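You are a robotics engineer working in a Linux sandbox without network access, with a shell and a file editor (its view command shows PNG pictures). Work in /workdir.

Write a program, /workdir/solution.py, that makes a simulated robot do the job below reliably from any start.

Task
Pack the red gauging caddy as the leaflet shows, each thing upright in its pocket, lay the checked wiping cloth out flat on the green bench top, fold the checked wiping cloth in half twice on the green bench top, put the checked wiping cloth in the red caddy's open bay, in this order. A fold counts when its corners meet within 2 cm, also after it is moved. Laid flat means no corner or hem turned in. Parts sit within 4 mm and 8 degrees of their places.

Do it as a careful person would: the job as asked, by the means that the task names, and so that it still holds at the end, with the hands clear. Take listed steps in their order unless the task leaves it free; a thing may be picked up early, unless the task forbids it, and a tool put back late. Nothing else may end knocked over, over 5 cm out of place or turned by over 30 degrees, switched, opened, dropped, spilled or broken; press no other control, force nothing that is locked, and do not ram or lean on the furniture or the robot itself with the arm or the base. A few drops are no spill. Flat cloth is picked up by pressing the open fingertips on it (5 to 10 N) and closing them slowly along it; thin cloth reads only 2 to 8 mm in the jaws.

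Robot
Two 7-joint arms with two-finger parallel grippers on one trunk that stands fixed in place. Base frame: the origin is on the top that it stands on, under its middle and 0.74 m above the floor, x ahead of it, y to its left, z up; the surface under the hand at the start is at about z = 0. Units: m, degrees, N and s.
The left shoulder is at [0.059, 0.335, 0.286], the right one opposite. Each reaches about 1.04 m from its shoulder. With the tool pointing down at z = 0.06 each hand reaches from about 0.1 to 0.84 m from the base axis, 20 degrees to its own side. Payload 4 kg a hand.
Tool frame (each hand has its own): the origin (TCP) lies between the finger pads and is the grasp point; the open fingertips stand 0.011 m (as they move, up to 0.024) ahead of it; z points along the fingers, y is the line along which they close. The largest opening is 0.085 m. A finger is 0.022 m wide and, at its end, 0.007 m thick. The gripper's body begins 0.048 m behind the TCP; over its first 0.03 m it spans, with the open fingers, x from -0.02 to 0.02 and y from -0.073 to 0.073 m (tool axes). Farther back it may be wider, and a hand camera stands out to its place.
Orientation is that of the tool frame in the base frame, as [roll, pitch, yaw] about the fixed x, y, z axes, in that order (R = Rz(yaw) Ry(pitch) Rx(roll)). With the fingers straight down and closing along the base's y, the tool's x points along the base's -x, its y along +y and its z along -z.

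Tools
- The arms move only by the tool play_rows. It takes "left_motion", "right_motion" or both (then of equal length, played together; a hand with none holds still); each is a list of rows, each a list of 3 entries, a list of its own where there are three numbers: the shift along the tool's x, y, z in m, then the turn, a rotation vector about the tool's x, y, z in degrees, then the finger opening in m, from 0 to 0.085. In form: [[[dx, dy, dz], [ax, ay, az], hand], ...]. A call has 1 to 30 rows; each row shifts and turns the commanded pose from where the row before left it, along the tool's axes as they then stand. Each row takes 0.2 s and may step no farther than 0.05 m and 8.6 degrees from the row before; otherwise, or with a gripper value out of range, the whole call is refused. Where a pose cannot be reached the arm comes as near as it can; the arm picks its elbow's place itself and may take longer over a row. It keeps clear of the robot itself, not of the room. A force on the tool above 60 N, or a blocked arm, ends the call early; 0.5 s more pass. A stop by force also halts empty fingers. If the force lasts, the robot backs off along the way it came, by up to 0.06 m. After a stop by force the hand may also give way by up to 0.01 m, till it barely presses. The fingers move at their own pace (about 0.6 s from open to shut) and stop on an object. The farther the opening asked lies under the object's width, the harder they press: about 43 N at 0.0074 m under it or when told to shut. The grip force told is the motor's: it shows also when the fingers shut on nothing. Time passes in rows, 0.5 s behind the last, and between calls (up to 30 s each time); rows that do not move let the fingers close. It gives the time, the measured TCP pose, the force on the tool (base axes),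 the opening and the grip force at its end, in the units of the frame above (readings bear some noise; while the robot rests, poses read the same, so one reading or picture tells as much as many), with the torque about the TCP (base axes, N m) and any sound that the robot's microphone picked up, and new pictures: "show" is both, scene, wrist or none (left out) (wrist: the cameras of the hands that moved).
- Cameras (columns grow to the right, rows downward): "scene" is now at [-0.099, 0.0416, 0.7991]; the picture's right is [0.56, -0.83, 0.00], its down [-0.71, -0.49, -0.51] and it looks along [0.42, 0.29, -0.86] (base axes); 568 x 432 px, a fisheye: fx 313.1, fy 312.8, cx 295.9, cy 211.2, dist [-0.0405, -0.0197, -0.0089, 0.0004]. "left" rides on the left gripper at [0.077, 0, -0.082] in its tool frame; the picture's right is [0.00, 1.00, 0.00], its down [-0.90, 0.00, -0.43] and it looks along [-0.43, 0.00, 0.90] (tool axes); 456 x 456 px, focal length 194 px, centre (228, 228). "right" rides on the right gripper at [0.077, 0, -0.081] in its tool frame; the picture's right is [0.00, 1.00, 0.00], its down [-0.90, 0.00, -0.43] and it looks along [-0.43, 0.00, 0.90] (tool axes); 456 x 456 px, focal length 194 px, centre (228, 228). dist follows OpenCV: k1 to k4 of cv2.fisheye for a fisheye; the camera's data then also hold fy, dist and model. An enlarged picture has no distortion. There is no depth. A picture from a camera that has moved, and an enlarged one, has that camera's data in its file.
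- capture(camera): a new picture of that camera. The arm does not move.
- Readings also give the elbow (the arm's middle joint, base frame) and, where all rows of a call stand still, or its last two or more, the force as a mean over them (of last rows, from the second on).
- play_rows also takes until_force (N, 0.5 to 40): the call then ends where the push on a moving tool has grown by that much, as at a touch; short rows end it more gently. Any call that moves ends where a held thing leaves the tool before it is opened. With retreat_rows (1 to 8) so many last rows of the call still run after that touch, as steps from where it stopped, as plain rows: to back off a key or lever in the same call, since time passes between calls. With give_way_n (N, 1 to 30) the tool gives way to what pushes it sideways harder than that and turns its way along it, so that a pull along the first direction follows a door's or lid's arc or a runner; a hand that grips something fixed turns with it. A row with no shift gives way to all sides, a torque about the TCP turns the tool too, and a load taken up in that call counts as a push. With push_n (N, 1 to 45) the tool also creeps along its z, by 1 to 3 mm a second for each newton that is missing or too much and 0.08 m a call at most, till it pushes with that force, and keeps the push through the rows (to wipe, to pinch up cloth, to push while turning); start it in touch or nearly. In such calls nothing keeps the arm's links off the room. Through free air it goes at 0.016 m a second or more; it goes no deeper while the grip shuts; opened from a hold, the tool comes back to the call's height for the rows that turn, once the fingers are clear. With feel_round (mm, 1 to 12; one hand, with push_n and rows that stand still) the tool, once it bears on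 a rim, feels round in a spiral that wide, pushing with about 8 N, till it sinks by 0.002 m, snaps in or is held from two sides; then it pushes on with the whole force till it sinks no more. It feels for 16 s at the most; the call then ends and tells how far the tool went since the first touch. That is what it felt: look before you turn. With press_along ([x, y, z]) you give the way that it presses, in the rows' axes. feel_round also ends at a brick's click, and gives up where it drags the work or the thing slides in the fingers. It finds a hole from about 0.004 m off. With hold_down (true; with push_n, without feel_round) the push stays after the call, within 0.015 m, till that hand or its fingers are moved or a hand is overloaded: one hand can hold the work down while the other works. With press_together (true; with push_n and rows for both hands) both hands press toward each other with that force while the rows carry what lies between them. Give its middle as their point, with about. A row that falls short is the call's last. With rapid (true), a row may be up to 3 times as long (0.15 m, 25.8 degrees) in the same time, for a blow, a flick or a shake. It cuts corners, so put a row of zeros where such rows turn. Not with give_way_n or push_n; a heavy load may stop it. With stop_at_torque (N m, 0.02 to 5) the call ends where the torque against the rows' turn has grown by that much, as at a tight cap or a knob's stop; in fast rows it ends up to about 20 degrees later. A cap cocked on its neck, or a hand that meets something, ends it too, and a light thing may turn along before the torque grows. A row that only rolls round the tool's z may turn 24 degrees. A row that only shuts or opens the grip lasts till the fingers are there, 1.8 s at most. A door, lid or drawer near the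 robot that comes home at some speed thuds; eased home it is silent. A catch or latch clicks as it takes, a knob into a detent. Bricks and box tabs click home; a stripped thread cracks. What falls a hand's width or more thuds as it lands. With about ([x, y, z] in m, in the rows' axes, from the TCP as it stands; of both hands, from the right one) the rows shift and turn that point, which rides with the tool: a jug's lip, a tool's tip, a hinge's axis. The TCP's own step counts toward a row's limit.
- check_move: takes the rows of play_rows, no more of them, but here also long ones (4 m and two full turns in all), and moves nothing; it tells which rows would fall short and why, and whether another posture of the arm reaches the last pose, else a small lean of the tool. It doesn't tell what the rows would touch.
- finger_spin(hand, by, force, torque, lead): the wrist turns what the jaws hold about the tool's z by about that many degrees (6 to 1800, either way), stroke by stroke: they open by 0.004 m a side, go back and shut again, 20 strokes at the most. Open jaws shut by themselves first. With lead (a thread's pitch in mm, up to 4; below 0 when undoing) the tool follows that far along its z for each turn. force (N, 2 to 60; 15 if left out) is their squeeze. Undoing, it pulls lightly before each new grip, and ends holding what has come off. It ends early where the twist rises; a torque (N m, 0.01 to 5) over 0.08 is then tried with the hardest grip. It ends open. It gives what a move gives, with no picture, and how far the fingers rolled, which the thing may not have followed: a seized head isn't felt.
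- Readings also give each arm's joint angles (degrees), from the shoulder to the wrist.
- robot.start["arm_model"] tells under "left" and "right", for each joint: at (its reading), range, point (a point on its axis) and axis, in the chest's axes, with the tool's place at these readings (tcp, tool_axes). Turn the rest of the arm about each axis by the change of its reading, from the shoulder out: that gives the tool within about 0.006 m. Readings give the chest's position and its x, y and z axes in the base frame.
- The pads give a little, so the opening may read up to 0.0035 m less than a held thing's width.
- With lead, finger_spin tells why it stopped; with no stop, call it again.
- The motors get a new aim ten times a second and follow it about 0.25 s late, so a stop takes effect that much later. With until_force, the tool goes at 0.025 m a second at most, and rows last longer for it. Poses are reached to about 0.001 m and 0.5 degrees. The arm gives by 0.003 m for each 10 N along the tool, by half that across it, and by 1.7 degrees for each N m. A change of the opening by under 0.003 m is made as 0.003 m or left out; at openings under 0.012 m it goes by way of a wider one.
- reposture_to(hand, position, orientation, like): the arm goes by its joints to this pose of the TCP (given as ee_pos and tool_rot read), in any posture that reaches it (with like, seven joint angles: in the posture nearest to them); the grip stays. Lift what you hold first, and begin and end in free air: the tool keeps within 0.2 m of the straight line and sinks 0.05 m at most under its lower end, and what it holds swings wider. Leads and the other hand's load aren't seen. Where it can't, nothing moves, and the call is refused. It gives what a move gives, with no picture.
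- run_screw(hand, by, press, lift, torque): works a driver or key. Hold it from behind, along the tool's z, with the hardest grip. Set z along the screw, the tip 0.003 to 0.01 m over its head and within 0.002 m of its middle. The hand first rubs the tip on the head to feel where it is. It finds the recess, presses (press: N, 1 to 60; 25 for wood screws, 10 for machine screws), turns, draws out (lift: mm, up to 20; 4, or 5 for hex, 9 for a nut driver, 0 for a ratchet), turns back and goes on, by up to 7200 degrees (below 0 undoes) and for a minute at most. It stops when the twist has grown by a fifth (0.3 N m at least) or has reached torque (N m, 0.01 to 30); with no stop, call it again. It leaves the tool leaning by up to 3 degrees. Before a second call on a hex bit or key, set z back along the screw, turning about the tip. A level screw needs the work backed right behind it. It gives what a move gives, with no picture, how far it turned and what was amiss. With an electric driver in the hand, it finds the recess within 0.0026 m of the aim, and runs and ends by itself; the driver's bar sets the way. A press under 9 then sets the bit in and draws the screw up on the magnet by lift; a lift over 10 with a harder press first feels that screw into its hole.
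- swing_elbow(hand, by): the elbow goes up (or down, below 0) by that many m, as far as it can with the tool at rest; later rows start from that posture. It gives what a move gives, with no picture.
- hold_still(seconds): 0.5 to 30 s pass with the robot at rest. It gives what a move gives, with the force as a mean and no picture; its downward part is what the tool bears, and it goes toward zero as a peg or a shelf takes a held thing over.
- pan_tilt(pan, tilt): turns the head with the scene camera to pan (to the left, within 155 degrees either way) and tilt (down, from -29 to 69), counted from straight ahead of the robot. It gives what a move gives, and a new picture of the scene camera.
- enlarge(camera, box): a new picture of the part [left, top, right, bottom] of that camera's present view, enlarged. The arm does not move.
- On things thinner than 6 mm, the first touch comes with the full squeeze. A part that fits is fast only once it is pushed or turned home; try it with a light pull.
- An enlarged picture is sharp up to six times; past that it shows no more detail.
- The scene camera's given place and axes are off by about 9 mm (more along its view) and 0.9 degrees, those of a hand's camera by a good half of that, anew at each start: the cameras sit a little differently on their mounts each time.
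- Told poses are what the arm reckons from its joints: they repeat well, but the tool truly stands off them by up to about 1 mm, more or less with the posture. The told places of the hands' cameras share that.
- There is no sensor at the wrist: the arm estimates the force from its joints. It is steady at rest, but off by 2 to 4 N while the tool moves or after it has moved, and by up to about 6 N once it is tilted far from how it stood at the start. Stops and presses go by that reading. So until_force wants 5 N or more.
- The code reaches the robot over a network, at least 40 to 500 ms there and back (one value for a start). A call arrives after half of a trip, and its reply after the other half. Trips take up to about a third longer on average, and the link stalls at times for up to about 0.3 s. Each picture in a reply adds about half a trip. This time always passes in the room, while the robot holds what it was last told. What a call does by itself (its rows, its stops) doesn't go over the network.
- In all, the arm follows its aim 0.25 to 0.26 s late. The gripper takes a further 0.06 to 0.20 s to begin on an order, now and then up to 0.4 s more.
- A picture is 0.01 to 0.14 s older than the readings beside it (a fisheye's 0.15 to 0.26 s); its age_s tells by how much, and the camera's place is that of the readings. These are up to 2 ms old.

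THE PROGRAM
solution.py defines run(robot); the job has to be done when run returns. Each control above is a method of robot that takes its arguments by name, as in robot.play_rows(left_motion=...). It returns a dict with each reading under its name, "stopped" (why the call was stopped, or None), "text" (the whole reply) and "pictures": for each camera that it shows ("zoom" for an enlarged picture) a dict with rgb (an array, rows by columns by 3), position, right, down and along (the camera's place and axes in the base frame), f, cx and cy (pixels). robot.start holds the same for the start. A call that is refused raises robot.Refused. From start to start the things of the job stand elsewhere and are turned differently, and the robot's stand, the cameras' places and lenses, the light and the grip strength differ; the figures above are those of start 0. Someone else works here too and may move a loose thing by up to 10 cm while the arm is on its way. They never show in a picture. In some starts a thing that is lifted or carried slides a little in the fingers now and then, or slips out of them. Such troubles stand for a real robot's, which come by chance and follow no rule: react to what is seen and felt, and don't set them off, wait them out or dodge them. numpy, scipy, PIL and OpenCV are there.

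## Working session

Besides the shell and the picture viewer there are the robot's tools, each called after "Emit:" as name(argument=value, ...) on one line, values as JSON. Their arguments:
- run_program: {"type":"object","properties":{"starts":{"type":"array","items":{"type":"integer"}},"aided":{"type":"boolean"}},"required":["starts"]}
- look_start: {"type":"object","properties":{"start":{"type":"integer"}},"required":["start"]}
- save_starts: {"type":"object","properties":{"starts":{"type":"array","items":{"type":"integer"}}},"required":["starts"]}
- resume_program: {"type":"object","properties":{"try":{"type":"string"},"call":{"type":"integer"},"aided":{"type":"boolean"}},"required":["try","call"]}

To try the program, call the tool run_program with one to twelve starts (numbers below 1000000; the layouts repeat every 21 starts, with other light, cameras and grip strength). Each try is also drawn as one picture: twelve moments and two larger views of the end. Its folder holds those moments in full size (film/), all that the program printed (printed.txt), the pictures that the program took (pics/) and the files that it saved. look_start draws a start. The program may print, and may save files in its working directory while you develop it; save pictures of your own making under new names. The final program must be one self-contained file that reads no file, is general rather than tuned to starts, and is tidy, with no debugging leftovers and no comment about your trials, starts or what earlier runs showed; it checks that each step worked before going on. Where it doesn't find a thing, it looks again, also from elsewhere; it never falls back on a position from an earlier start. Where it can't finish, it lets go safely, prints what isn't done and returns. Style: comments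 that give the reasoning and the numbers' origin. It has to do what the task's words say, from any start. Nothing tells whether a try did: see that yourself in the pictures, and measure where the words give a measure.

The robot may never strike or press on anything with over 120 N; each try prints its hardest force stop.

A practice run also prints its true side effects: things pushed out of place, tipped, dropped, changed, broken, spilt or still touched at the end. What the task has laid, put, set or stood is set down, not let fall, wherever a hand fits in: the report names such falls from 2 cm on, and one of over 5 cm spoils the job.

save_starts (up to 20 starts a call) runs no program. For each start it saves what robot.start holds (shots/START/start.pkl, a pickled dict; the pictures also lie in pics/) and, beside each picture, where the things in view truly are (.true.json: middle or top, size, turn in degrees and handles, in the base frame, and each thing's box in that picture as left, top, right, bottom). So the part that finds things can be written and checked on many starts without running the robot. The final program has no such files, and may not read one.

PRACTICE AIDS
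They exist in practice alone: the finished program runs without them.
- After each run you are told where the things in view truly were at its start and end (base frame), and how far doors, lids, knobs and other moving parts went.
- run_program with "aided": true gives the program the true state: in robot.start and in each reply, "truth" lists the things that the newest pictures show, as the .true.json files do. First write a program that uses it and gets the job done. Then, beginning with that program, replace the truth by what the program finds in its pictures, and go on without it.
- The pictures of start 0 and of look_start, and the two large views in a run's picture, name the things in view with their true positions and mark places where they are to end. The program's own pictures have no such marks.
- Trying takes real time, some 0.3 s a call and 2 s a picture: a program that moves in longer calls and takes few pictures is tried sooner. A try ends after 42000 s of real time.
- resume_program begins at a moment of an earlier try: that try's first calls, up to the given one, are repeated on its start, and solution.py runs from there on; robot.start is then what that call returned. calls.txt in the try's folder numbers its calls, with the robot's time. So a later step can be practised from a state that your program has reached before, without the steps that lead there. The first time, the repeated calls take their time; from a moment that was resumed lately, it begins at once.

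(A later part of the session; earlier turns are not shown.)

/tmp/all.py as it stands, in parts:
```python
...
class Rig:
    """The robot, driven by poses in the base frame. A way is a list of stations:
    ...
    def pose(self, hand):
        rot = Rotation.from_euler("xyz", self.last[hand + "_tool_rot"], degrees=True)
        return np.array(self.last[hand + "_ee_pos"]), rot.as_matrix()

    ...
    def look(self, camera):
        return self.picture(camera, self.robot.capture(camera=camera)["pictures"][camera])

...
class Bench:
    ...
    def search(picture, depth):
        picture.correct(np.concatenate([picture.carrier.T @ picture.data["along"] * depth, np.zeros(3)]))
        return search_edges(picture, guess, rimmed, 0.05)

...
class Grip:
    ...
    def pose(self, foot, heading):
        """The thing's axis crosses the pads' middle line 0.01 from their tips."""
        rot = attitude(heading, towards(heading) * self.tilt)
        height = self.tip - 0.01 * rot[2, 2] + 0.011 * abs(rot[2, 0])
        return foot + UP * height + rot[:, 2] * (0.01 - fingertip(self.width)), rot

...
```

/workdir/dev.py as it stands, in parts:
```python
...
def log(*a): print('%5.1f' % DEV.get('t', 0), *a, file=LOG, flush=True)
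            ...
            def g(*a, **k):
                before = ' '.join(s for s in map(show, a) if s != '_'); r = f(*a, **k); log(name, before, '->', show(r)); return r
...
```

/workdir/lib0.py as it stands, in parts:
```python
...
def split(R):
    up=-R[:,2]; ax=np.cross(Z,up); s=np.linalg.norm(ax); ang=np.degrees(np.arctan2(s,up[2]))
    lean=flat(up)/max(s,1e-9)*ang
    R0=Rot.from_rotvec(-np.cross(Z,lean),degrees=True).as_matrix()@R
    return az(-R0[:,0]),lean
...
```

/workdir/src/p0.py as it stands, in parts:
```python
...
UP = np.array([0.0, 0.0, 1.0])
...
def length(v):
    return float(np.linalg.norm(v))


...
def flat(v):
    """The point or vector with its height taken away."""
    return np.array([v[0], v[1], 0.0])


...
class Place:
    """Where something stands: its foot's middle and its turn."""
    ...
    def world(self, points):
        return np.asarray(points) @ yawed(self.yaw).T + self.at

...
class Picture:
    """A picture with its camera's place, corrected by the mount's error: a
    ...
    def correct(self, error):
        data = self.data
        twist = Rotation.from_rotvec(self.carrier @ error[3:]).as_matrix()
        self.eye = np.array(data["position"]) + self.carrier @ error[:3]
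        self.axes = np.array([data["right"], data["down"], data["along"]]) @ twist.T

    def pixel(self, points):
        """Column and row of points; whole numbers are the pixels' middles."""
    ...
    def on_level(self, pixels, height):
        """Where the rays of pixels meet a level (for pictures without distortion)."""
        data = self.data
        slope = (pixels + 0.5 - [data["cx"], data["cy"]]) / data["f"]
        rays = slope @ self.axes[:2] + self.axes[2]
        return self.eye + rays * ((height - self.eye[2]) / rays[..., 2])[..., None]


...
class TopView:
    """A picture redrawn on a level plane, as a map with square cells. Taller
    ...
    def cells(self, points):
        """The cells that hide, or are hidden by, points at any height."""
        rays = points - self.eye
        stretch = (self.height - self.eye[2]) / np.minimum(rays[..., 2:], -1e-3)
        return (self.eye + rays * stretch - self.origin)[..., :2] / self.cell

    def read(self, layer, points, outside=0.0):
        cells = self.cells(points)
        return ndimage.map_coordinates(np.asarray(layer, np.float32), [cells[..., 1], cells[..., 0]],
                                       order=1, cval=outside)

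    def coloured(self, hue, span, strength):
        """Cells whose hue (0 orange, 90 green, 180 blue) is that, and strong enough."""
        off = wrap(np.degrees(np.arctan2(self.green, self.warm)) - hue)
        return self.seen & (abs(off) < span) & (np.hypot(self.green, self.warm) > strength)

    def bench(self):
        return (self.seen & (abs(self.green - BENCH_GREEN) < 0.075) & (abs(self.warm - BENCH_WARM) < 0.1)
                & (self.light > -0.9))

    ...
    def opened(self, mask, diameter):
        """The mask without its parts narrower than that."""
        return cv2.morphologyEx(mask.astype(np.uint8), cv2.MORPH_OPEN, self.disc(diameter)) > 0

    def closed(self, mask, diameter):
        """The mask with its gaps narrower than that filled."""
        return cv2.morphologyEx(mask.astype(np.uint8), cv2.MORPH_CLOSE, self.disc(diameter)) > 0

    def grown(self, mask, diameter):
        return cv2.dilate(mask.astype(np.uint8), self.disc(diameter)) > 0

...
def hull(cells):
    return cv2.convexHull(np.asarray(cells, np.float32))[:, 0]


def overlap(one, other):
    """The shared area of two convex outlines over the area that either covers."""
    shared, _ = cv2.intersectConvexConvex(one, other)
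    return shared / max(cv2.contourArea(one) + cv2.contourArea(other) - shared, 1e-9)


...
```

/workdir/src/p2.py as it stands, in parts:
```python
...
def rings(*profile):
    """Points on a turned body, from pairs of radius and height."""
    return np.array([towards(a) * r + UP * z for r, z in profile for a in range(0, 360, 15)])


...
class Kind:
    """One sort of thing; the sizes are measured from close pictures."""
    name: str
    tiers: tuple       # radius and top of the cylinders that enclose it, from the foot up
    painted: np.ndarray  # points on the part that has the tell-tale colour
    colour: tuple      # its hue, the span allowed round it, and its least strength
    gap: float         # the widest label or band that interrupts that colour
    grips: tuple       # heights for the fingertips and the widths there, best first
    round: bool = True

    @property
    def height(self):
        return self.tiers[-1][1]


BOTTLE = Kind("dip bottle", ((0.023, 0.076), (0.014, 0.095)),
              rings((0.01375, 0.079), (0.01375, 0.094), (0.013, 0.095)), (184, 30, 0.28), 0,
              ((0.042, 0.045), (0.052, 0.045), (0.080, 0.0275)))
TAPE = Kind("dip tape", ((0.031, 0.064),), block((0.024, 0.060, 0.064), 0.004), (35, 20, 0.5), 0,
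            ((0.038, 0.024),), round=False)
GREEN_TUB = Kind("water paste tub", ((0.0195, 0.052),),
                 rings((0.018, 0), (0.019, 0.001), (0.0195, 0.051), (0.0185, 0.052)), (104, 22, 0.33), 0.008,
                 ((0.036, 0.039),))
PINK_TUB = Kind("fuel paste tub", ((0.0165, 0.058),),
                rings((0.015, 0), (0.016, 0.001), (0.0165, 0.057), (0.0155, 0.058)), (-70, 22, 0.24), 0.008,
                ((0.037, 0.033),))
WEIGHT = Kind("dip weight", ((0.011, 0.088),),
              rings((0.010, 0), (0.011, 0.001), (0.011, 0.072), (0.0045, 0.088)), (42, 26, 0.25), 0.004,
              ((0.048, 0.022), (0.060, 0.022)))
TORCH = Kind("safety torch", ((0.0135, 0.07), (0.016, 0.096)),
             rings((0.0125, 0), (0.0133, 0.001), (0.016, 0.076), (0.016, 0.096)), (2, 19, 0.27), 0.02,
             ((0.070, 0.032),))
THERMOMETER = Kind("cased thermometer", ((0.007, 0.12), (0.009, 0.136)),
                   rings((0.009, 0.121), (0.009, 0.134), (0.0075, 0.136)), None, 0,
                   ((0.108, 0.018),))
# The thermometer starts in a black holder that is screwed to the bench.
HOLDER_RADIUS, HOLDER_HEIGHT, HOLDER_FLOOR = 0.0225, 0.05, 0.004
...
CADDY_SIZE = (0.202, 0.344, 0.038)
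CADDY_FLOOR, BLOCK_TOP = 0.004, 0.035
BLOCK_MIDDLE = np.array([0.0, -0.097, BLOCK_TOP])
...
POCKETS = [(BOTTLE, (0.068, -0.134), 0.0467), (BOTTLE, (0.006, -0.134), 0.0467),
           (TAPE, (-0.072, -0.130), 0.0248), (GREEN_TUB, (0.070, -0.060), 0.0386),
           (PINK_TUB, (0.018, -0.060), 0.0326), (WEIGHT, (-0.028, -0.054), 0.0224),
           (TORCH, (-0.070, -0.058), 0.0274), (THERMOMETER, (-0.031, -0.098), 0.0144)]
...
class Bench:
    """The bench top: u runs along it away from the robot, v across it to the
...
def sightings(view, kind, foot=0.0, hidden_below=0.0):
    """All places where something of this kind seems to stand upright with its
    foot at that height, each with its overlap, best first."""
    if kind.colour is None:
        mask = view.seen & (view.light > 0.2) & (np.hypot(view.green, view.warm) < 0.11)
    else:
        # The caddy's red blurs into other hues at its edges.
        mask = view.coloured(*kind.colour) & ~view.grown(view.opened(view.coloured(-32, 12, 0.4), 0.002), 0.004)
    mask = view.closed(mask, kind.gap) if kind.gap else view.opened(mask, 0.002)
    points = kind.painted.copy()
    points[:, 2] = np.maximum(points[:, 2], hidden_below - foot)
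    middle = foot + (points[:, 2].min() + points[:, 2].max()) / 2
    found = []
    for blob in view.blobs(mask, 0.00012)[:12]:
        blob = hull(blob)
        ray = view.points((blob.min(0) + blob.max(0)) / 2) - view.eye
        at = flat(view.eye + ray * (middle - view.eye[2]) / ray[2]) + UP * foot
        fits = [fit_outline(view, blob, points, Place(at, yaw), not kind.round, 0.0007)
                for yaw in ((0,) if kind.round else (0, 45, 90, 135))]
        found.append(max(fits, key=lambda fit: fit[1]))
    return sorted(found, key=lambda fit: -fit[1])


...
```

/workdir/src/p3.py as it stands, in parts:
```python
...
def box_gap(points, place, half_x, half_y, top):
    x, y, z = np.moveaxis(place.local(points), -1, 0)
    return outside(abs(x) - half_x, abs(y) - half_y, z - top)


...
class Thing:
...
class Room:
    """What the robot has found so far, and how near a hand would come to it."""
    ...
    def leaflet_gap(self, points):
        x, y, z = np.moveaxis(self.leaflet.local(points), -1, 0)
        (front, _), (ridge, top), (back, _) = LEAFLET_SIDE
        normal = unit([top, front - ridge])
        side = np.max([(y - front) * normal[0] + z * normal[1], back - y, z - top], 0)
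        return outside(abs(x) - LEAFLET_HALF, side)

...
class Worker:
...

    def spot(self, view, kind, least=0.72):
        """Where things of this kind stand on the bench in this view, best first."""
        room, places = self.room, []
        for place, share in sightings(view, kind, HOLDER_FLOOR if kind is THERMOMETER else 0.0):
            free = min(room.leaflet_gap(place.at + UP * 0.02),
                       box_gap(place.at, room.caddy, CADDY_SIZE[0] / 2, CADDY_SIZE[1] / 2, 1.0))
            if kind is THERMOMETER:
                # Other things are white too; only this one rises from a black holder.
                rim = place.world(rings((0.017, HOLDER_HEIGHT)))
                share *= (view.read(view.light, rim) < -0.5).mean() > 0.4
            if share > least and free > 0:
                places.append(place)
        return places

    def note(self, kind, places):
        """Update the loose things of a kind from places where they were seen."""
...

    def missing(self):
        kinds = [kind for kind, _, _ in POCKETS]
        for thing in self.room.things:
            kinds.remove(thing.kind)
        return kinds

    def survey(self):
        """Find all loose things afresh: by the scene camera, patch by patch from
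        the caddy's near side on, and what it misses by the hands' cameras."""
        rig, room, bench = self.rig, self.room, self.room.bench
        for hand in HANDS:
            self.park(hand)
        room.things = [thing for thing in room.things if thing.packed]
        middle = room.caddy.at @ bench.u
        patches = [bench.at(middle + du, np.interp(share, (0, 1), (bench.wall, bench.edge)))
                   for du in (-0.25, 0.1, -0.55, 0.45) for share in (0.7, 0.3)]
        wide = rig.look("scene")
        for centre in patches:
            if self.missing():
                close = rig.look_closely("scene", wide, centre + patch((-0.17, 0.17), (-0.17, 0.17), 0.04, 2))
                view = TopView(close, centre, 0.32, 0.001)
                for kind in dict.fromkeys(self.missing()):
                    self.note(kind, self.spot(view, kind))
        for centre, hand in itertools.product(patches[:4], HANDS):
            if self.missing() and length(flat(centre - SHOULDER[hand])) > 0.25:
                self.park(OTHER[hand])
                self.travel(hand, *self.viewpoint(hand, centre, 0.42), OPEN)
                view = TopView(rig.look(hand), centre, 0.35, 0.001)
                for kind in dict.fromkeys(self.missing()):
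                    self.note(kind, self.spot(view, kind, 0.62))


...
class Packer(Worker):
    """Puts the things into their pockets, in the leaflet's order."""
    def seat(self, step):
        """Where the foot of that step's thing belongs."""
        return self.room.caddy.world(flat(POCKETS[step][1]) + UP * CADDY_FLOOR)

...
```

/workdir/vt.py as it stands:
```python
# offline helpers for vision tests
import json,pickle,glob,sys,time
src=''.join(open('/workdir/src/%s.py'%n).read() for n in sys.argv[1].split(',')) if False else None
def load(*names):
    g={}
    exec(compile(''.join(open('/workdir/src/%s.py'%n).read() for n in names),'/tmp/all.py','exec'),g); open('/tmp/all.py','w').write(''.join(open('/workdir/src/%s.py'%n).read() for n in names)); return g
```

```bash
cd /workdir; cat > pl.sh <<'E'
#!/bin/bash
# pl.sh batch start [regex]  compact log
grep -v "TRUE dip bottle" runs/$1_start$2/log.txt | grep -E "${3:-.}" | sed -E 's/stopped in row ([0-9]+) \((left|right) hand\): the force on the tool changed.*/F-stop r\1/; s/; the commanded pose.*//; s/stopped in row ([0-9]+) \((left|right) hand\)/r\1/; s/,0\.0>/>/g; s/ +/ /g' | cut -c1-${W:-150}
E
chmod +x pl.sh; ./pl.sh 026 57 | tail -22; echo; ./pl.sh 026 64 | tail -12; echo; ./pl.sh 026 58 "plan|confirm|survey|check" | tail -16
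```

```text
133.3 put_in G(left tip52 sl7 tilt-28 150>225 m10.2) 1 -> True
137.9 is_seated left 1 -> False
142.7 plan 2 -> [<dip tape 55.6,173.2> G(right tip38 sl7 tilt0 244>135 m6.7)]
147.0 confirm True err before -1.4,-2.8 after -0.1,-1.8
151.5 #79 right 57.8,174.3,61.5 w 38.0 F [0.3 2.2 1.6] None
154.7 TRUE dip tape 57.0,176.0,32.0 > 56.0,175.0,110.0 tilt 0 yaw -19.0 foot 0.077
154.7 SHORT right -0.8,0.4,-32.4 [97.6, 35.7, 11.3, 89.4, -7.6, 55.5, -13.3]
154.7 take <dip tape 56.9,174.2> G(right tip38 sl7 tilt0 244>135 m6.7) -> True
156.0 TRUE dip tape 56.0,175.0,110.0 > 70.0,182.0,111.0 tilt 0 yaw -26.0 foot 0.079
156.0 SHORT right -237.5,-50.2,-31.1 [97.5, 36.6, 14.2, 87.6, -10.0, 57.0, -16.8]
156.0 locate_caddy (265.4,374.0,0.0 y45.5) 2 0.015 -> [(268.6,374.1,0.0 y45.0) 0.07778]
156.0 held w 24.1 aim 307.6,231.5,65.9
157.4 SHORT right -236.6,-50.3,24.1 [97.4, 36.7, 14.3, 87.6, -10.0, 57.1, -17.1]
166.1 TRUE dip tape 70.0,182.0,111.0 > 163.0,201.0,84.0 tilt 0 yaw -69.0 foot 0.052
166.1 #86 right 162.1,200.7,114.4 w 24.1 F [ 0.8 2.2 -1.8] F-stop r6
183.4 #87 right feel 161.0,201.1,113.8 w 24.1 F [1.3 2.1 5.9] None
200.2 TRUE dip tape 163.0,201.0,84.0 > 167.0,203.0,84.0 tilt 1 yaw -70.0 foot 0.052
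200.2 TRUE water paste tub 194.0,190.0,26.0 > 189.0,193.0,26.0 tilt 0 yaw 50.0 foot 0.0
200.2 #88 right feel 166.6,202.9,113.6 w 24.1 F [-1.1 3.5 7.5] None
200.2 put_in G(right tip38 sl7 tilt0 250>135 m6.7) 2 -> False
200.2 GIVEUP the dip tape did not go in
200.2 real 600.2513196468353

147.0 #65 left feel 366.2,284.9,72.2 w 45.1 F [0.9 0.3 5.7] None
147.0 put_in G(left tip42 sl7 tilt0 120>195 m15.3) 1 -> True
151.5 is_seated left 1 -> True
156.1 plan 2 -> [<dip tape 153.6,185.1> G(right tip38 sl7 tilt-15 240>314 m7.9)]
160.3 confirm True err before 0.6,2.1 after -0.0,0.0
164.2 #77 right 155.1,185.7,63.8 w 38.1 F [-0.6 0.6 2.9] None
167.8 TRUE dip tape 153.0,183.0,32.0 > 166.0,179.0,35.0 tilt 7 yaw -177.0 foot 0.002
167.8 #79 right 155.1,186.0,174.9 w 13.4 F [-1. 2.1 1.1] r6: the held thing left the tool
167.8 take <dip tape 153.0,183.0> G(right tip38 sl7 tilt-15 240>314 m7.9) -> True
171.0 TRUE dip tape 166.0,179.0,35.0 > 164.0,173.0,32.0 tilt 0 yaw -173.0 foot 0.0
171.0 GIVEUP the dip tape slipped
171.0 real 523.7211031913757

334.8 check ['row 4, 5, 6, 7, 8 (row 4: the arm would meet the other arm; short by 0.01 m and 1.0 degrees; another posture of the arm reaches the last
334.8 check ['row 4, 5, 6, 7, 8 (row 4: the arm would meet the other arm; short by 0.01 m and 1.0 degrees; another posture of the arm reaches the last
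334.8 plan 2 -> [None None]
367.0 survey [('p tape', '2.4,-0.6'), ('te tub', '2.1,-1.2'), ('te tub', '1.9,0.4'), ('weight', '2.9,0.8'), ('ometer', '2.8,0.6'), (' torch', '0.0,-1.
367.0 check ["row 6, 7, 8 (row 6: the arm would meet the robot's body; short by 0.007 m and 0.0 degrees; another posture of the arm reaches the last p
367.0 check ["row 6, 7, 8 (row 6: the arm would meet the robot's body; short by 0.007 m and 0.0 degrees; another posture of the arm reaches the last p
367.0 check ['row 4, 5, 6, 7, 8 (row 4: the arm would meet the other arm; short by 0.01 m and 1.0 degrees; another posture of the arm reaches the last
367.0 check ['row 4, 5, 6, 7, 8 (row 4: the arm would meet the other arm; short by 0.01 m and 1.0 degrees; another posture of the arm reaches the last
367.0 plan 2 -> [None None]
399.3 survey [('p tape', '2.4,-0.6'), ('te tub', '2.1,-1.1'), ('te tub', '1.9,0.4'), ('weight', '3.0,0.7'), ('ometer', '2.8,0.6'), (' torch', '0.5,-1.
399.3 check ["row 6, 7, 8 (row 6: the arm would meet the robot's body; short by 0.006 m and 0.0 degrees; another posture of the arm reaches the last p
399.3 check ["row 6, 7, 8 (row 6: the arm would meet the robot's body; short by 0.006 m and 0.0 degrees; another posture of the arm reaches the last p
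399.3 check ['row 4, 5, 6, 7, 8 (row 4: the arm would meet the other arm; short by 0.01 m and 1.0 degrees; another posture of the arm reaches the last
399.3 check ['row 4, 5, 6, 7, 8 (row 4: the arm would meet the other arm; short by 0.01 m and 1.0 degrees; another posture of the arm reaches the last
399.3 plan 2 -> [None None]
431.8 survey [('p tape', '2.4,-0.7'), ('te tub', '2.1,-1.1'), ('te tub', '1.9,0.4'), ('weight', '2.9,0.8'), ('ometer', '2.8,0.6'), (' torch', '-0.2,-1
```

```bash
cd /workdir; for s in 57 58 59 60 61 62 63 64 65 66 67 68; do echo "== $s"; ./pl.sh 026 $s "plan|confirm F|is_seated.*False|left the tool|feel|SHORT|take.*False|survey" | sed -E 's/survey.*missing (\[[^]]*\]).*/survey \1/; s/ F \[.*None//; s/<[^>]*> //; s/^[ 0-9.]+//; s/#[0-9]+ (left|right) feel [0-9.,]*,([0-9.]+) w.*/feel \2/; s/-> \[G\(([lr])[a-z]+/\1/; s/ m[0-9.]+\)\]//; s/(SHORT [a-z]+ [-0-9.,]+).*/\1/; s/confirm False.*/NOCONF/; s/is_seated.*/NOTSEAT/' | tr '\n' '|' | cut -c1-900; echo; done
```

```text
== 57
survey [('bottle', '-0.4,-2.0'), ('p tape', '1.6,-1.2'), ('te tub', '0.9,-1.0'), ('weight', '1.6,0.4'), (' torch', '1.9,-0.4'), ('bottle', '3.1,|plan 0 l tip42 sl7 tilt15 105>180|feel 74.2|feel 74.6|plan 1 l tip52 sl7 tilt-28 150>225|NOTSEAT|plan 2 r tip38 sl7 tilt0 244>135|SHORT right -0.8,0.4,-32.4|SHORT right -237.5,-50.2,-31.1|SHORT right -236.6,-50.3,24.1|feel 113.8|feel 113.6|

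== 58
survey [('bottle', '1.7,-1.2'), ('p tape', '2.1,-0.5'), ('te tub', '2.2,-1.3'), ('te tub', '1.9,0.4'), ('weight', '3.1,0.8'), ('bottle', '2.9,0.|plan 0 r tip42 sl7 tilt15 240>240|feel 75.2|feel 75.4|SHORT right 8.3,-9.5,-9.2|NOTSEAT|plan 1 r tip42 sl7 tilt15 300>255|plan 2 -> [None None]|survey [('p tape', '2.4,-0.6'), ('te tub', '2.1,-1.1'), ('te tub', '2.0,0.4'), ('weight', '3.0,0.7'), ('ometer', '2.8,0.6'), (' torch', '-0.2,-1|plan 2 -> [None None]|survey [('p tape', '2.4,-0.6'), ('te tub', '2.2,-1.1'), ('te tub', '1.9,0.4'), ('weight', '3.0,0.8'), ('ometer', '2.8,0.6'), (' torch', '0.5,-1.|plan 2 -> [None None]|survey [('p tape', '2.4,-0.6'), ('te tub', '2.2,-1.1'), ('te tub', '1.9,0.5'), ('weight', '2.9,0.8'), ('ometer', '2.8,0.6'), (' torch', '0.1,-1.|plan 2 -> [None None]|survey [('p tape', '2.4,-0.6'), ('te tub', '2.1,-1.2'), ('te tub', '1.9,0.5'), ('weight', '2.9,0.7'), ('ometer

== 59
survey [('bottle', '-0.3,0.6'), ('bottle', '0.2,0.7'), ('te tub', '0.4,0.6'), ('te tub', '0.5,1.1'), ('weight', '0.4,0.7'), ('p tape', '0.2,0.6'|plan 0 r tip42 sl7 tilt15 255>240|feel 74.5|feel 73.8|plan 1 r tip42 sl7 tilt15 255>255|feel 73.9|feel 73.2|SHORT right -1.4,-1.7,-7.8|plan 2 r tip38 sl7 tilt-15 319>674|plan 3 l tip36 sl7 tilt-28 120>240|feel 69.5|feel 69.0|NOTSEAT|plan 4 l tip37 sl7 tilt0 135>255|feel 68.5|feel 68.3|plan 5 l tip48 sl7 tilt-28 150>210|plan 6 -> [None None]|survey ['safety torch']|plan 6 -> [None None]|survey ['safety torch']|plan 6 -> [None None]|survey ['safety torch']|plan 6 -> [None None]|survey ['safety torch']|plan 6 -> [None None]|survey ['safety torch']|plan 6 -> [None None]|survey ['safety torch']|plan 6 -> [None None]|survey ['safety torch']|plan 6 -> [None None]|survey ['safety torch']|

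== 60
survey [('bottle', '2.2,-2.1'), ('p tape', '1.2,-0.9'), ('te tub', '2.5,-0.5'), ('te tub', '2.1,-0.1'), ('weight', '3.3,-1.0'), (' torch', '2.4,|plan 0 l tip42 sl7 tilt0 105>180|plan 1 l tip42 sl7 tilt15 300>30|feel 74.1|feel 74.3|plan 2 r tip38 sl7 tilt0 179>495|feel 70.0|feel 70.5|plan 3 l tip36 sl7 tilt0 135>180|feel 67.3|feel 66.9|plan 4 l tip37 sl7 tilt0 135>255|plan 5 r tip48 sl7 tilt-28 270>30|feel 82.3|plan 6 r tip70 sl7 tilt0 255>255|feel 100.6|NOTSEAT|plan 7 r tip108 sl7 tilt15 315>300|feel 139.6|

== 61
survey [('bottle', '0.3,-0.7'), ('p tape', '-0.3,-1.9'), ('te tub', '0.5,-0.8'), ('te tub', '2.1,0.1'), ('weight', '0.5,0.7'), (' torch', '0.6,-|plan 0 l tip42 sl7 tilt0 105>180|feel 72.0|feel 72.3|plan 1 l tip42 sl7 tilt0 105>195|SHORT left 48.2,27.0,73.4|feel 72.4|feel 72.4|plan 2 r tip38 sl7 tilt-15 226>675|plan 3 l tip36 sl7 tilt-15 120>165|feel 69.1|feel 69.2|plan 4 l tip37 sl7 tilt0 135>255|feel 68.7|feel 68.7|plan 5 l tip48 sl7 tilt-15 75>195|plan 6 l tip70 sl7 tilt-28 105>210|NOCONF|survey []|plan 6 r tip70 sl7 tilt28 225>210|feel 103.3|plan 7 r tip108 sl7 tilt15 315>300|

== 62
survey [('p tape', '0.4,-0.4'), ('te tub', '1.4,-0.5'), ('te tub', '0.6,-0.3'), ('weight', '0.8,-0.2'), (' torch', '0.3,-0.6'), ('bottle', '0.3,|plan 0 r tip42 sl7 tilt15 255>255|feel 74.2|feel 74.1|plan 1 r tip42 sl7 tilt15 240>240|feel 74.4|feel 74.2|SHORT right -9.2,0.2,-7.6|plan 2 r tip38 sl7 tilt-15 252>314|feel 72.4|feel 71.6|SHORT right -6.9,3.0,-5.3|plan 3 l tip36 sl7 tilt-15 120>165|plan 4 l tip37 sl7 tilt0 120>255|feel 68.9|feel 68.3|NOTSEAT|plan 5 l tip48 sl7 tilt-28 135>210|feel 82.6|feel 82.6|plan 6 l tip70 sl7 tilt-15 120>210|NOCONF|survey ['cased thermometer']|plan 6 r tip70 sl7 tilt0 255>240|feel 100.6|plan 7 -> [None None]|survey ['cased thermometer']|plan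 7 -> [None None]|survey []|plan 7 l tip108 sl7 tilt0 150>225|feel 138.7|NOTSEAT|

== 63
survey [('bottle', '0.2,0.8'), ('bottle', '0.3,-0.2'), ('p tape', '-0.0,0.9'), ('te tub', '1.4,0.3'), ('weight', '1.5,0.7'), (' torch', '1.0,0.7|plan 0 l tip42 sl7 tilt0 90>150|plan 1 l tip42 sl7 tilt0 150>195|feel 72.1|feel 72.5|plan 2 r tip38 sl7 tilt28 338>315|feel 72.6|feel 72.4|plan 3 l tip36 sl7 tilt15 75>150|feel 68.1|plan 4 l tip37 sl7 tilt-15 135>255|NOTSEAT|plan 5 l tip48 sl7 tilt-28 150>210|plan 6 l tip70 sl7 tilt-15 120>210|NOCONF|survey []|plan 6 r tip70 sl7 tilt0 255>255|NOTSEAT|plan 7 r tip108 sl7 tilt15 315>300|

== 64
survey [('bottle', '-1.9,1.1'), ('p tape', '0.6,2.1'), ('te tub', '-0.7,1.8'), ('te tub', '0.7,2.1'), ('weight', '-0.1,1.5'), (' torch', '-0.5,2|plan 0 l tip42 sl7 tilt0 135>180|feel 71.8|feel 72.0|plan 1 l tip42 sl7 tilt0 120>195|feel 72.6|feel 72.2|plan 2 r tip38 sl7 tilt-15 240>314|#79 right 155.1,186.0,174.9 w 13.4 F [-1. 2.1 1.1] r6: the held thing left the tool|

== 65
survey [('bottle', '-0.8,1.3'), ('bottle', '-0.0,0.9'), ('p tape', '-0.2,2.2'), ('te tub', '0.0,1.9'), ('te tub', '0.0,1.7'), ('weight', '0.6,1.|plan 0 l tip42 sl7 tilt0 165>210|plan 1 l tip42 sl7 tilt-28 90>75|NOTSEAT|plan 2 l tip38 sl7 tilt0 183>494|plan 2 l tip38 sl7 tilt0 175>494|feel 69.9|plan 3 l tip36 sl7 tilt-15 105>165|feel 69.2|feel 68.8|plan 4 l tip37 sl7 tilt0 120>255|feel 69.1|feel 68.2|plan 5 l tip48 sl7 tilt-15 105>195|plan 6 r tip70 sl7 tilt0 240>255|feel 100.6|NOTSEAT|plan 7 r tip108 sl7 tilt15 330>315|

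== 66
survey [('bottle', '-0.2,0.2'), ('te tub', '2.4,1.5'), ('te tub', '0.6,0.9'), ('weight', '2.8,1.5'), (' torch', '0.3,1.8'), ('bottle', '-3.2,3.0|plan 0 r tip42 sl7 tilt15 255>240|feel 74.4|feel 74.3|SHORT right -9.7,7.2,-5.1|NOTSEAT|plan 1 r tip42 sl7 tilt15 180>195|SHORT right 2.4,-29.4,223.2|feel 74.2|feel 74.3|SHORT right -1.3,-2.5,-7.7|plan 2 r tip38 sl7 tilt0 242>134|feel 70.8|feel 70.7|SHORT right -9.5,-0.3,-7.2|plan 3 l tip36 sl7 tilt-28 150>240|NOTSEAT|plan 4 l tip37 sl7 tilt-15 195>255|feel 73.6|feel 74.1|NOTSEAT|plan 5 l tip48 sl7 tilt-28 45>210|NOTSEAT|plan 6 r tip70 sl7 tilt0 270>255|NOTSEAT|plan 7 r tip108 sl7 tilt15 330>315|

== 67
survey [('bottle', '-1.1,2.4'), ('bottle', '-0.6,0.9'), ('p tape', '2.5,6.2'), ('te tub', '-0.7,2.2'), ('weight', '-1.2,0.8'), (' torch', '1.2,2|plan 0 l tip42 sl7 tilt0 120>195|feel 72.3|feel 72.5|SHORT left -7.4,-1.0,-3.5|plan 1 l tip42 sl7 tilt-15 135>210|feel 74.2|feel 74.5|plan 2 r tip38 sl7 tilt-15 362>314|feel 72.4|feel 72.1|NOTSEAT|plan 3 l tip36 sl7 tilt0 105>180|feel 66.5|plan 4 l tip37 sl7 tilt0 120>255|feel 68.5|feel 68.0|plan 5 l tip48 sl7 tilt-15 120>195|feel 81.7|plan 6 l tip70 sl7 tilt-28 135>210|NOCONF|survey []|plan 6 r tip70 sl7 tilt-15 165>30|NOCONF|survey []|plan 6 r tip70 sl7 tilt-15 165>30|NOCONF|survey []|plan 6 r tip70 sl7 tilt-28 120>30|NOCONF|survey []|plan 6 r tip70 sl7 tilt-15 165>30|NOCONF|survey []|plan 6 r tip70 sl7 tilt-15 165>30|NOCONF|survey []|plan 6 r tip70 sl7 tilt-15 165>30|NOCONF|survey []|plan 6 r tip70 sl7 tilt-15 165>30|NOCONF|survey []|

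== 68
survey [('bottle', '0.5,-0.3'), ('bottle', '1.1,-0.5'), ('p tape', '1.1,0.7'), ('te tub', '1.0,-0.0'), ('te tub', '0.4,0.7'), ('weight', '1.1,0.|plan 0 r tip42 sl7 tilt15 270>255|plan 1 r tip42 sl7 tilt-15 30>15|feel 79.9|feel 79.9|SHORT right -7.8,3.8,-5.7|NOTSEAT|plan 2 r tip38 sl7 tilt0 187>135|plan 3 r tip36 sl7 tilt28 270>210|feel 69.2|feel 68.9|SHORT right -4.7,0.6,-7.3|plan 4 l tip37 sl7 tilt0 150>255|plan 5 l tip48 sl7 tilt-15 135>195|plan 6 l tip70 sl7 tilt-15 120>210|NOCONF|survey ['cased thermometer']|plan 6 r tip70 sl7 tilt0 240>255|#185 right 227.8,11.2,158.3 w 22.9 F [ 1. -1. -2.3] r4: the held thing left the tool|
```

```bash
cd /workdir; cat > pf.py <<'E'
# pf.py batch start t0 t1 -> list pictures
import json,sys
for l in open('runs/%s_start%s/data.jsonl'%(sys.argv[1],sys.argv[2])):
    d=json.loads(l)
    if float(sys.argv[3])<=(d['t'] or 0)<=float(sys.argv[4]): print('runs/%s_start%s/%s'%(sys.argv[1],sys.argv[2],d['file']),end=' ')
E
./pl.sh 026 67 "confirm F" | head -3; python pf.py 026 68 286 286.2; echo;  python pf.py 026 59 0 60; cat mm.py; ./pl.sh 026 65 | grep -A8 "plan 2" | head -12
```

```text
370.3 confirm False err before 1.2,2.3 after 1.2,2.3
381.1 confirm False err before 1.0,2.4 after 1.0,2.4
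390.6 confirm False err before 1.0,2.4 after 1.0,2.4
runs/026_start68/p146_left.png runs/026_start68/p147_leftZ.png 
runs/026_start59/p005_scene.png runs/026_start59/p006_scene.png runs/026_start59/p007_sceneZ.png runs/026_start59/p009_right.png runs/026_start59/p010_rightZ.png runs/026_start59/p012_right.png runs/026_start59/p013_rightZ.png runs/026_start59/p015_right.png runs/026_start59/p016_rightZ.png runs/026_start59/p019_left.png runs/026_start59/p020_leftZ.png runs/026_start59/p022_left.png runs/026_start59/p023_leftZ.png runs/026_start59/p025_left.png runs/026_start59/p026_leftZ.png runs/026_start59/p028_scene.png runs/026_start59/p029_sceneZ.png runs/026_start59/p030_sceneZ.png runs/026_start59/p031_sceneZ.png runs/026_start59/p032_sceneZ.png runs/026_start59/p033_sceneZ.png runs/026_start59/p034_sceneZ.png runs/026_start59/p035_sceneZ.png runs/026_start59/p036_sceneZ.png import sys,cv2,numpy as np,glob
# usage: mm.py out cols size files...
out,cols,size=sys.argv[1],int(sys.argv[2]),int(sys.argv[3])
ims=[]
for f in sys.argv[4:]:
    im=cv2.imread(f); s=size/max(im.shape[:2])
    im=cv2.resize(im,None,fx=s,fy=s,interpolation=cv2.INTER_AREA if s<1 else cv2.INTER_CUBIC)
    c=np.zeros((size,size,3),np.uint8); c[:im.shape[0],:im.shape[1]]=im[:size,:size]
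    cv2.putText(c,f.split('/')[-1][:-4],(4,14),0,0.45,(0,255,255),1)
    ims.append(c)
while len(ims)%cols: ims.append(ims[0]*0)
cv2.imwrite(out,np.vstack([np.hstack(ims[i:i+cols]) for i in range(0,len(ims),cols)]))
107.9 plan 2 -> [<dip tape 187.3,79.9> G(left tip38 sl7 tilt0 183>494 m8.3)]
112.6 confirm True err before 66.3,6.9 after 0.3,0.6
112.6 plan 2 -> [<dip tape 121.3,73.6> G(left tip38 sl7 tilt0 175>494 m8.1)]
114.7 confirm True err before 0.3,0.6 after 0.3,0.5
118.6 #80 left 121.3,74.0,61.9 w 37.8 F [0.2 0.4 1. ] None
121.8 TRUE dip tape 121.0,73.0,32.0 > 121.0,74.0,143.0 tilt 0 yaw 86.0 foot 0.111
121.8 take <dip tape 121.3,73.5> G(left tip38 sl7 tilt0 175>494 m8.1) -> True
124.9 TRUE dip tape 121.0,74.0,143.0 > 310.0,233.0,140.0 tilt 0 yaw 45.0 foot 0.108
124.9 locate_caddy (268.7,375.9,0.0 y405.0) 2 0.015 -> [(268.8,375.7,0.0 y404.9) 0.6139]
124.9 held w 24.0 aim 309.6,233.0,65.9
126.7 TRUE dip tape 310.0,233.0,140.0 > 308.0,234.0,87.0 tilt 0 yaw 45.0 foot 0.055
```

```bash
cd /workdir; python mm.py /tmp/a.png 4 400 runs/026_start68/p146_left.png runs/026_start68/p147_leftZ.png $(python pf.py 026 67 381 381.2) runs/026_start59/p028_scene.png runs/026_start59/p030_sceneZ.png runs/026_start68/p029_sceneZ.png runs/026_start68/p030_sceneZ.png; ./pl.sh 026 65 | grep -B6 "plan 2" | head -7;  ./pl.sh 026 65 "TRUE dip tape|survey" | head -3
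```

```text
 95.5 take <dip bottle 100.9,233.7> G(left tip42 sl7 tilt-28 90>75 m11.7) -> True
 98.8 locate_caddy (268.7,375.9,0.0 y405.0) 1 0.015 -> [(268.5,375.6,0.0 y405.0) 0.6899]
 98.8 held w 45.1 aim 366.2,280.0,70.4
103.4 #65 left 366.4,279.5,74.3 w 45.1 F [0.9 0.7 0.4] F-stop r3
103.4 put_in G(left tip42 sl7 tilt-28 90>75 m11.7) 1 -> True
107.9 is_seated left 1 -> False
107.9 plan 2 -> [<dip tape 187.3,79.9> G(left tip38 sl7 tilt0 183>494 m8.3)]
 52.0 survey [('bottle', '-0.8,1.3'), ('bottle', '-0.0,0.9'), ('p tape', '-0.2,2.2'), ('te tub', '0.0,1.9'), ('te tub', '0.0,1.7'), ('weight', '0.6,1.
121.8 TRUE dip tape 121.0,73.0,32.0 > 121.0,74.0,143.0 tilt 0 yaw 86.0 foot 0.111
124.9 TRUE dip tape 121.0,74.0,143.0 > 310.0,233.0,140.0 tilt 0 yaw 45.0 foot 0.108
```

View /tmp/a.png

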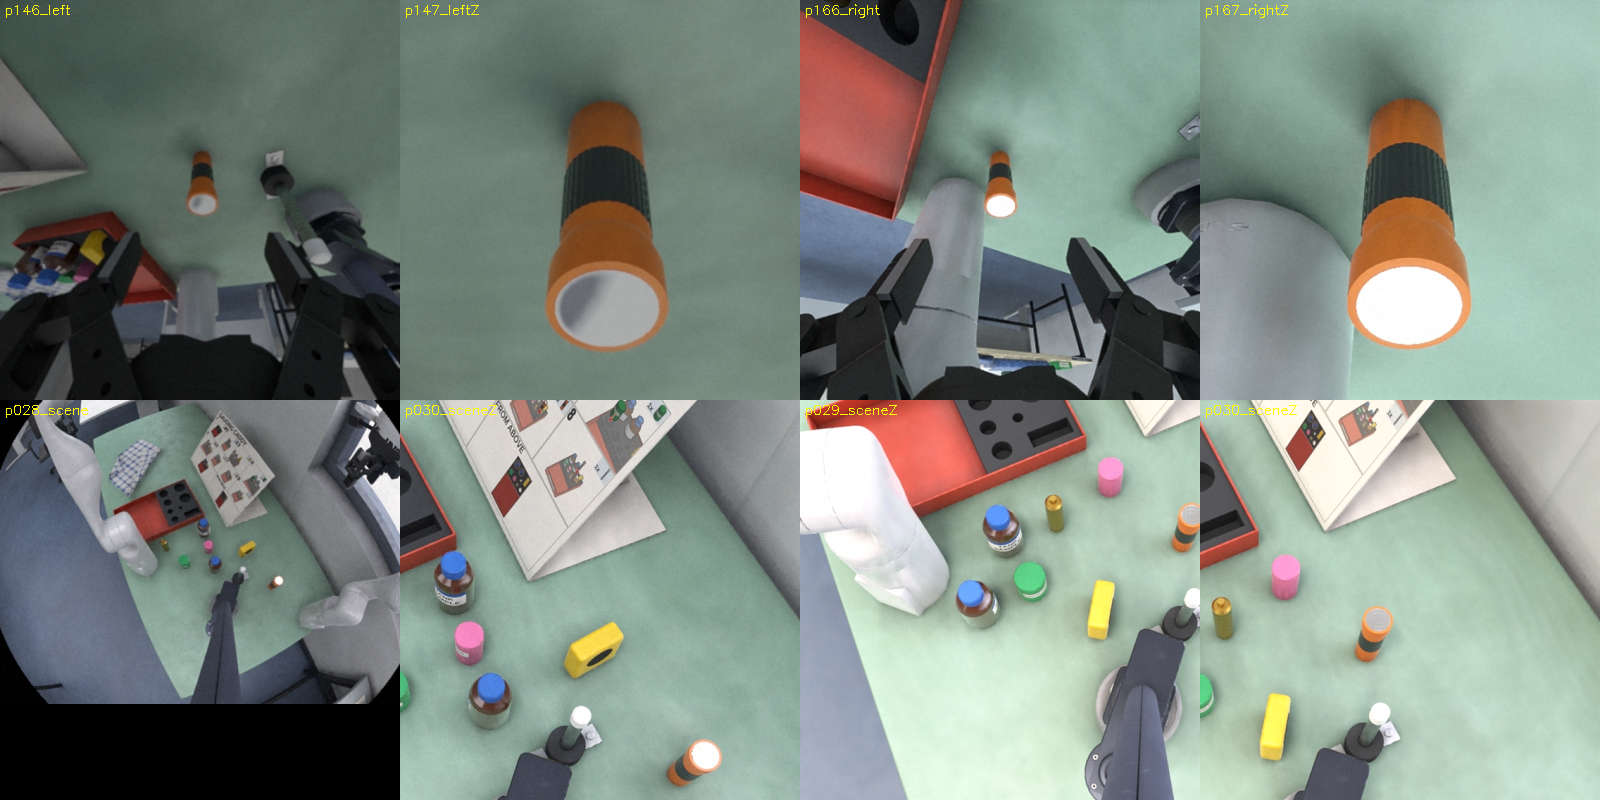

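```bash
cd /workdir; python - <<'E'
import re,glob
for f in sorted(glob.glob('runs/026_*/log.txt')):
    L=open(f).read().split('\n'); out=[]
    for i,l in enumerate(L):
        m=re.search(r'held w ([\d.]+) aim ([-\d.,]+)',l)
        if m:
            aim=[float(x) for x in m[2].split(',')]; zs=[]
            for k in L[i+1:]:
                if 'put_in' in k: g=re.search(r'G\((\w).*tilt(-?\d+).*\) (\d)',k); break
                n=re.search(r'#\d+ \w+ (feel)? ([-\d.,]+) w',k)
                if n: zs.append('%.0f'%(float(n[2].split(',')[2])-aim[2]-4))
            out.append('%s%s:w%s %s'%(g[3],g[1],m[1],'/'.join(zs)))
    print(f[14:16],' | '.join(out))
E
```

```text
57 0l:w45.5 0/0/1 | 1l:w45.2 -0 | 2r:w24.1 44/44/44
58 0r:w46.0 23/1/2 | 1r:w46.0 -0
59 0r:w45.7 0/1/-0 | 1r:w46.1 0/0/-1 | 2r:w24.1 -1 | 3l:w38.9 0/0/-0 | 4l:w32.4 0/0/0 | 5l:w22.0 -0
60 0l:w45.2 -0 | 1l:w45.6 0/0/0 | 2r:w24.2 0/0/1 | 3l:w38.2 0/1/0 | 4l:w32.0 -0 | 5r:w21.8 0/-0 | 6r:w31.2 0/-1 | 7r:w17.9 25/-3
61 0l:w45.9 0/0/0 | 1l:w45.9 0/1/1 | 2r:w24.1 -0 | 3l:w38.8 0/0/0 | 4l:w32.0 0/0/0 | 5l:w22.1 -0 | 6r:w31.6 1/-0 | 7r:w17.7 -0
62 0r:w45.5 0/0/0 | 1r:w45.1 0/0/0 | 2r:w24.1 0/0/-0 | 3l:w38.8 -0 | 4l:w31.8 0/1/0 | 5l:w22.0 1/0/0 | 6r:w31.1 0/-1 | 7l:w17.5 0/-2
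63 0l:w46.0 -0 | 1l:w45.5 0/0/1 | 2r:w24.0 0/0/0 | 3l:w38.5 22/-1 | 4l:w32.5 -0 | 5l:w22.0 -1 | 6r:w31.5 -0 | 7r:w17.5 -0
64 0l:w45.4 0/0/0 | 1l:w45.1 0/1/0
65 0l:w46.1 -0 | 1l:w45.1 -0 | 2l:w24.0 0/0 | 3l:w38.7 0/0/0 | 4l:w32.6 24/1/-0 | 5l:w22.1 -0 | 6r:w31.7 0/-1 | 7r:w17.6 -0
66 0r:w45.9 0/0/0 | 1r:w45.9 24/0/0 | 2r:w24.0 0/1/1 | 3l:w38.9 -0 | 4l:w32.1 3/3/4 | 5l:w21.6 -0 | 6r:w31.6 -0 | 7r:w17.5 -0
67 0l:w46.1 0/0/1 | 1l:w45.7 0/0/1 | 2r:w24.1 0/0/0 | 3l:w38.5 23/-0 | 4l:w32.8 0/0/-0 | 5l:w22.0 0/-0
68 0r:w45.9 -0 | 1r:w45.1 6/6/6 | 2r:w24.1 -0 | 3r:w38.9 23/0/-0 | 4l:w32.6 -0 | 5l:w21.8 -1
```

```bash
cd /workdir; python - <<'E'
s=open('src/p2.py').read()
s=s.replace('''    gap: float         # the widest label or band that interrupts that colour
    grips: tuple       # heights for the fingertips and the widths there, best first
''','''    banded: bool       # whether a label or band may cut that colour in two
    grips: tuple       # heights for the fingertips and the widths there, best first
''')
s=s.replace("(184, 30, 0.28), 0,","(184, 30, 0.28), False,").replace("(35, 20, 0.5), 0,\n            ((0.038, 0.024),)","(35, 20, 0.5), False,\n            ((0.036, 0.024), (0.036, 0.060))")
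s=s.replace("(104, 22, 0.33), 0.008,\n                 ((0.036, 0.039),))","(104, 22, 0.33), True,\n                 ((0.034, 0.039),))").replace("(-70, 22, 0.24), 0.008,\n                ((0.037, 0.033),))","(-70, 22, 0.24), True,\n                ((0.036, 0.033),))")
s=s.replace("(42, 26, 0.25), 0.004,","(42, 26, 0.25), True,").replace("(2, 19, 0.27), 0.02,","(2, 19, 0.27), True,").replace("None, 0,\n","None, False,\n")
s=s.replace("CADDY_FLOOR, BLOCK_TOP = 0.004, 0.035","BAY_FLOOR, POCKET_FLOOR, BLOCK_TOP = 0.004, 0.008, 0.035")
a=s.index("    if kind.colour is None:\n        mask"); b=s.index("        ray = view.points((blob.min")
s=s[:a]+'''    if kind.colour is None:
        mask = view.seen & (view.light > 0.08) & (np.hypot(view.green, view.warm) < 0.09)
    else:
        # The caddy's red blurs into other hues at its edges.
        mask = view.coloured(*kind.colour) & ~view.grown(view.opened(view.coloured(-32, 12, 0.4), 0.002), 0.004)
    mask = view.closed(mask, 0.004) if kind.banded else view.opened(mask, 0.002)
    points = kind.painted.copy()
    points[:, 2] = np.maximum(points[:, 2], hidden_below - foot)
    middle = foot + (points[:, 2].min() + points[:, 2].max()) / 2
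    blobs = [hull(blob) for blob in view.blobs(mask, 0.00006)[:12]]
    if kind.banded:
        blobs += [hull(np.vstack([one, other])) for one, other in itertools.combinations(blobs[:6], 2)
                  if np.linalg.norm(one[:, None] - other[None], axis=2).min() * view.cell < 0.07]
    found = []
    for blob in blobs:
'''+s[b:]
open('src/p2.py','w').write(s)

s=open('src/p3.py').read().replace('CADDY_FLOOR','POCKET_FLOOR')
a=s.index("    def spot(self"); b=s.index("    def missing(self")
s=s[:a]+'''    def spot(self, view, kind):
        """Where things of this kind seem to stand on the bench, and how well each fits."""
        room = self.room
        for place, share in sightings(view, kind, HOLDER_FLOOR if kind is THERMOMETER else 0.0):
            free = min(room.leaflet_gap(place.at + UP * 0.02),
                       box_gap(place.at, room.caddy, CADDY_SIZE[0] / 2, CADDY_SIZE[1] / 2, 1.0))
            if kind is THERMOMETER:
                # Other things are white too; only this one rises from a black holder.
                holder = place.world(rings((0.017, 0.02), (0.017, HOLDER_HEIGHT - HOLDER_FLOOR)))
                share *= ((view.read(view.light, holder) < -0.5).mean() > 0.6
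                          and view.read(view.bench(), place.world(rings((0.04, 0.02)))).mean() > 0.15)
            if free > 0:
                yield place, share

    def observe(self, view, least):
        """Bring the loose things up to date from a view. One whose place shows bare
        bench is forgotten, and where two kinds claim a patch the better fit has it."""
        room, bare = self.room, view.bench()
        room.things = [thing for thing in room.things if thing.packed or view.read(
            bare, thing.place.world(thing.kind.painted * [0.6, 0.6, 0.95])).mean() < 0.85]
        loose = [thing for thing in room.things if not thing.packed]
        found = [(share, kind, place) for kind in dict.fromkeys(self.missing() + [thing.kind for thing in loose])
                 for place, share in self.spot(view, kind) if share > least]
        claimed = []
        for _, kind, place in sorted(found, key=lambda sighting: -sighting[0]):
            outline = hull(view.cells(place.world(kind.painted)))
            if any(overlap(outline, other) > 0.25 for other in claimed):
                continue
            claimed.append(outline)
            near = [thing for thing in room.things if length(flat(thing.place.at - place.at)) < 0.025]
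            if not near and kind in self.missing():
                room.things.append(Thing(kind, place))
            elif near and near[0].kind is kind:
                near[0].place = place
            else:
                continue
            if kind is THERMOMETER:
                room.holder = flat(place.at)

'''+s[b:]
s=s.replace('''                view = TopView(close, centre, 0.32, 0.001)
                for kind in dict.fromkeys(self.missing()):
                    self.note(kind, self.spot(view, kind))
''','''                self.observe(TopView(close, centre, 0.32, 0.001), 0.72)
''').replace('''                view = TopView(rig.look(hand), centre, 0.35, 0.001)
                for kind in dict.fromkeys(self.missing()):
                    self.note(kind, self.spot(view, kind, 0.62))
''','''                self.observe(TopView(rig.look(hand), centre, 0.35, 0.001), 0.62)
''')
open('src/p3.py','w').write(s)
E
cat > t6.py <<'E'
# offline: observe() on recorded pictures of run 026
from vt import *
globals().update(load('p0','p1','p2','p3')); np.set_printoptions(precision=1,suppress=True,linewidth=200)
import collections
def pic(d,dirn):
    data=dict(d['cam']); data['rgb']=cv2.imread(dirn+'/'+d['file'])[:,:,::-1]
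    car=np.array([data['right'],data['down'],data['along']]).T if d['camera']=='scene' else Rotation.from_euler('xyz',d['rot'],degrees=True).as_matrix()
    return Picture(data,car,np.array(d['mount']))
if __name__=='__main__':
  K={k.name:k for k,_,_ in POCKETS}; C=collections.Counter()
  for dirn in sorted(glob.glob('runs/026_*')):
    D=[json.loads(l) for l in open(dirn+'/data.jsonl')]; allT={}
    lf=[t for d in D for t in d['truth'] or [] if t['name']=='leaflet'][0]
    n=0;last=None
    for d in D:
        if not any(d['mount']) or not d['truth']: continue
        Z='Z' in d['file']
        if d['camera']=='scene' and not Z: n+=1; wide=pic(d,dirn)
        if d['camera']=='scene' and (not Z or n>2): continue
        if d['camera']!='scene' and (d['width']<.08 or d['t']>400): continue
        p=pic(d,dirn)
        if d['camera']=='scene': p.carrier=wide.carrier; p.correct(np.array(d['mount']))
        c=p.on_level(np.array(p.rgb.shape[1::-1])/2.,0.04)
        if np.linalg.norm(c[:2]-[.17,.08])>.3: continue
        class R: start={}
        w=Packer(Rig(R)); w.room=Room(Bench(45,-.24,1.24,-.42,.28),Place(np.array([.269,.375,0]),45),Place(flat(lf['centre']),lf['yaw']+180))
        mode=('S' if d['camera']=='scene' else 'HZ' if Z else 'H')
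        view=TopView(p,c,*{'S':(.32,.001),'H':(.25,.001),'HZ':(.11,.0004)}[mode]) if mode!='HZ' else TopView(p,p.on_level(np.array(p.rgb.shape[1::-1])/2.,0),.11,.0004)
        w.observe(view,{'S':.72,'H':.8,'HZ':.68}[mode])
        T=[t for t in d['truth'] if t['name'] in K]
        for th in w.room.things:
            e=min([length(flat(th.place.at-t['centre'])) for t in T if t['name']==th.kind.name]+[9])
            if e>.008: print('FP',dirn[-2:],d['file'],th.kind.name,(th.place.at*1000).round(),'%.3f'%e); C[mode,'fp']+=1
            else: C[mode,'ok']+=1
        for t in T:
            if t['foot_top_z'][0]>.006: continue
            px=p.pixel(Place(flat(t['centre']),t['yaw']).world(K[t['name']].painted)); sz=np.array(p.rgb.shape[1::-1])
            inside=(px>2).all() and (px<sz-2).all() and view.read(view.seen,Place(flat(t['centre'])).world(K[t['name']].painted)).min()>.9
            if inside and mode!='H' and not any(th.kind.name==t['name'] and length(flat(th.place.at-t['centre']))<.008 for th in w.room.things):
                print('miss',dirn[-2:],d['file'],t['name'],['%.2f'%s for q,s in sightings(view,K[t['name']]) if length(flat(q.at-t['centre']))<.03][:2]); C[mode,'miss']+=1
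  print(C)
E
time python t6.py > /tmp/o.txt; tail -1 /tmp/o.txt; grep -c . /tmp/o.txt; grep FP /tmp/o.txt | head -30;  grep miss /tmp/o.txt | head -50
```

```text
Counter({('H', 'ok'): 288, ('S', 'ok'): 165, ('HZ', 'ok'): 76, ('S', 'miss'): 12})
13
miss 58 p030_sceneZ.png safety torch ['0.65', '0.18']
miss 58 p088_sceneZ.png safety torch ['0.66', '0.18']
miss 59 p030_sceneZ.png safety torch ['0.55', '0.23']
miss 59 p030_sceneZ.png cased thermometer ['0.42']
miss 59 p177_sceneZ.png safety torch ['0.55', '0.23']
miss 59 p177_sceneZ.png cased thermometer ['0.43']
miss 63 p030_sceneZ.png cased thermometer ['0.46']
miss 65 p030_sceneZ.png cased thermometer ['0.40']
miss 66 p029_sceneZ.png dip tape ['0.32']
miss 66 p030_sceneZ.png cased thermometer ['0.47']
miss 68 p030_sceneZ.png cased thermometer ['0.44']
miss 68 p151_sceneZ.png cased thermometer ['0.44']
Counter({('H', 'ok'): 288, ('S', 'ok'): 165, ('HZ', 'ok'): 76, ('S', 'miss'): 12})
real	0m51.036s
user	0m50.087s
sys	0m1.167s
```

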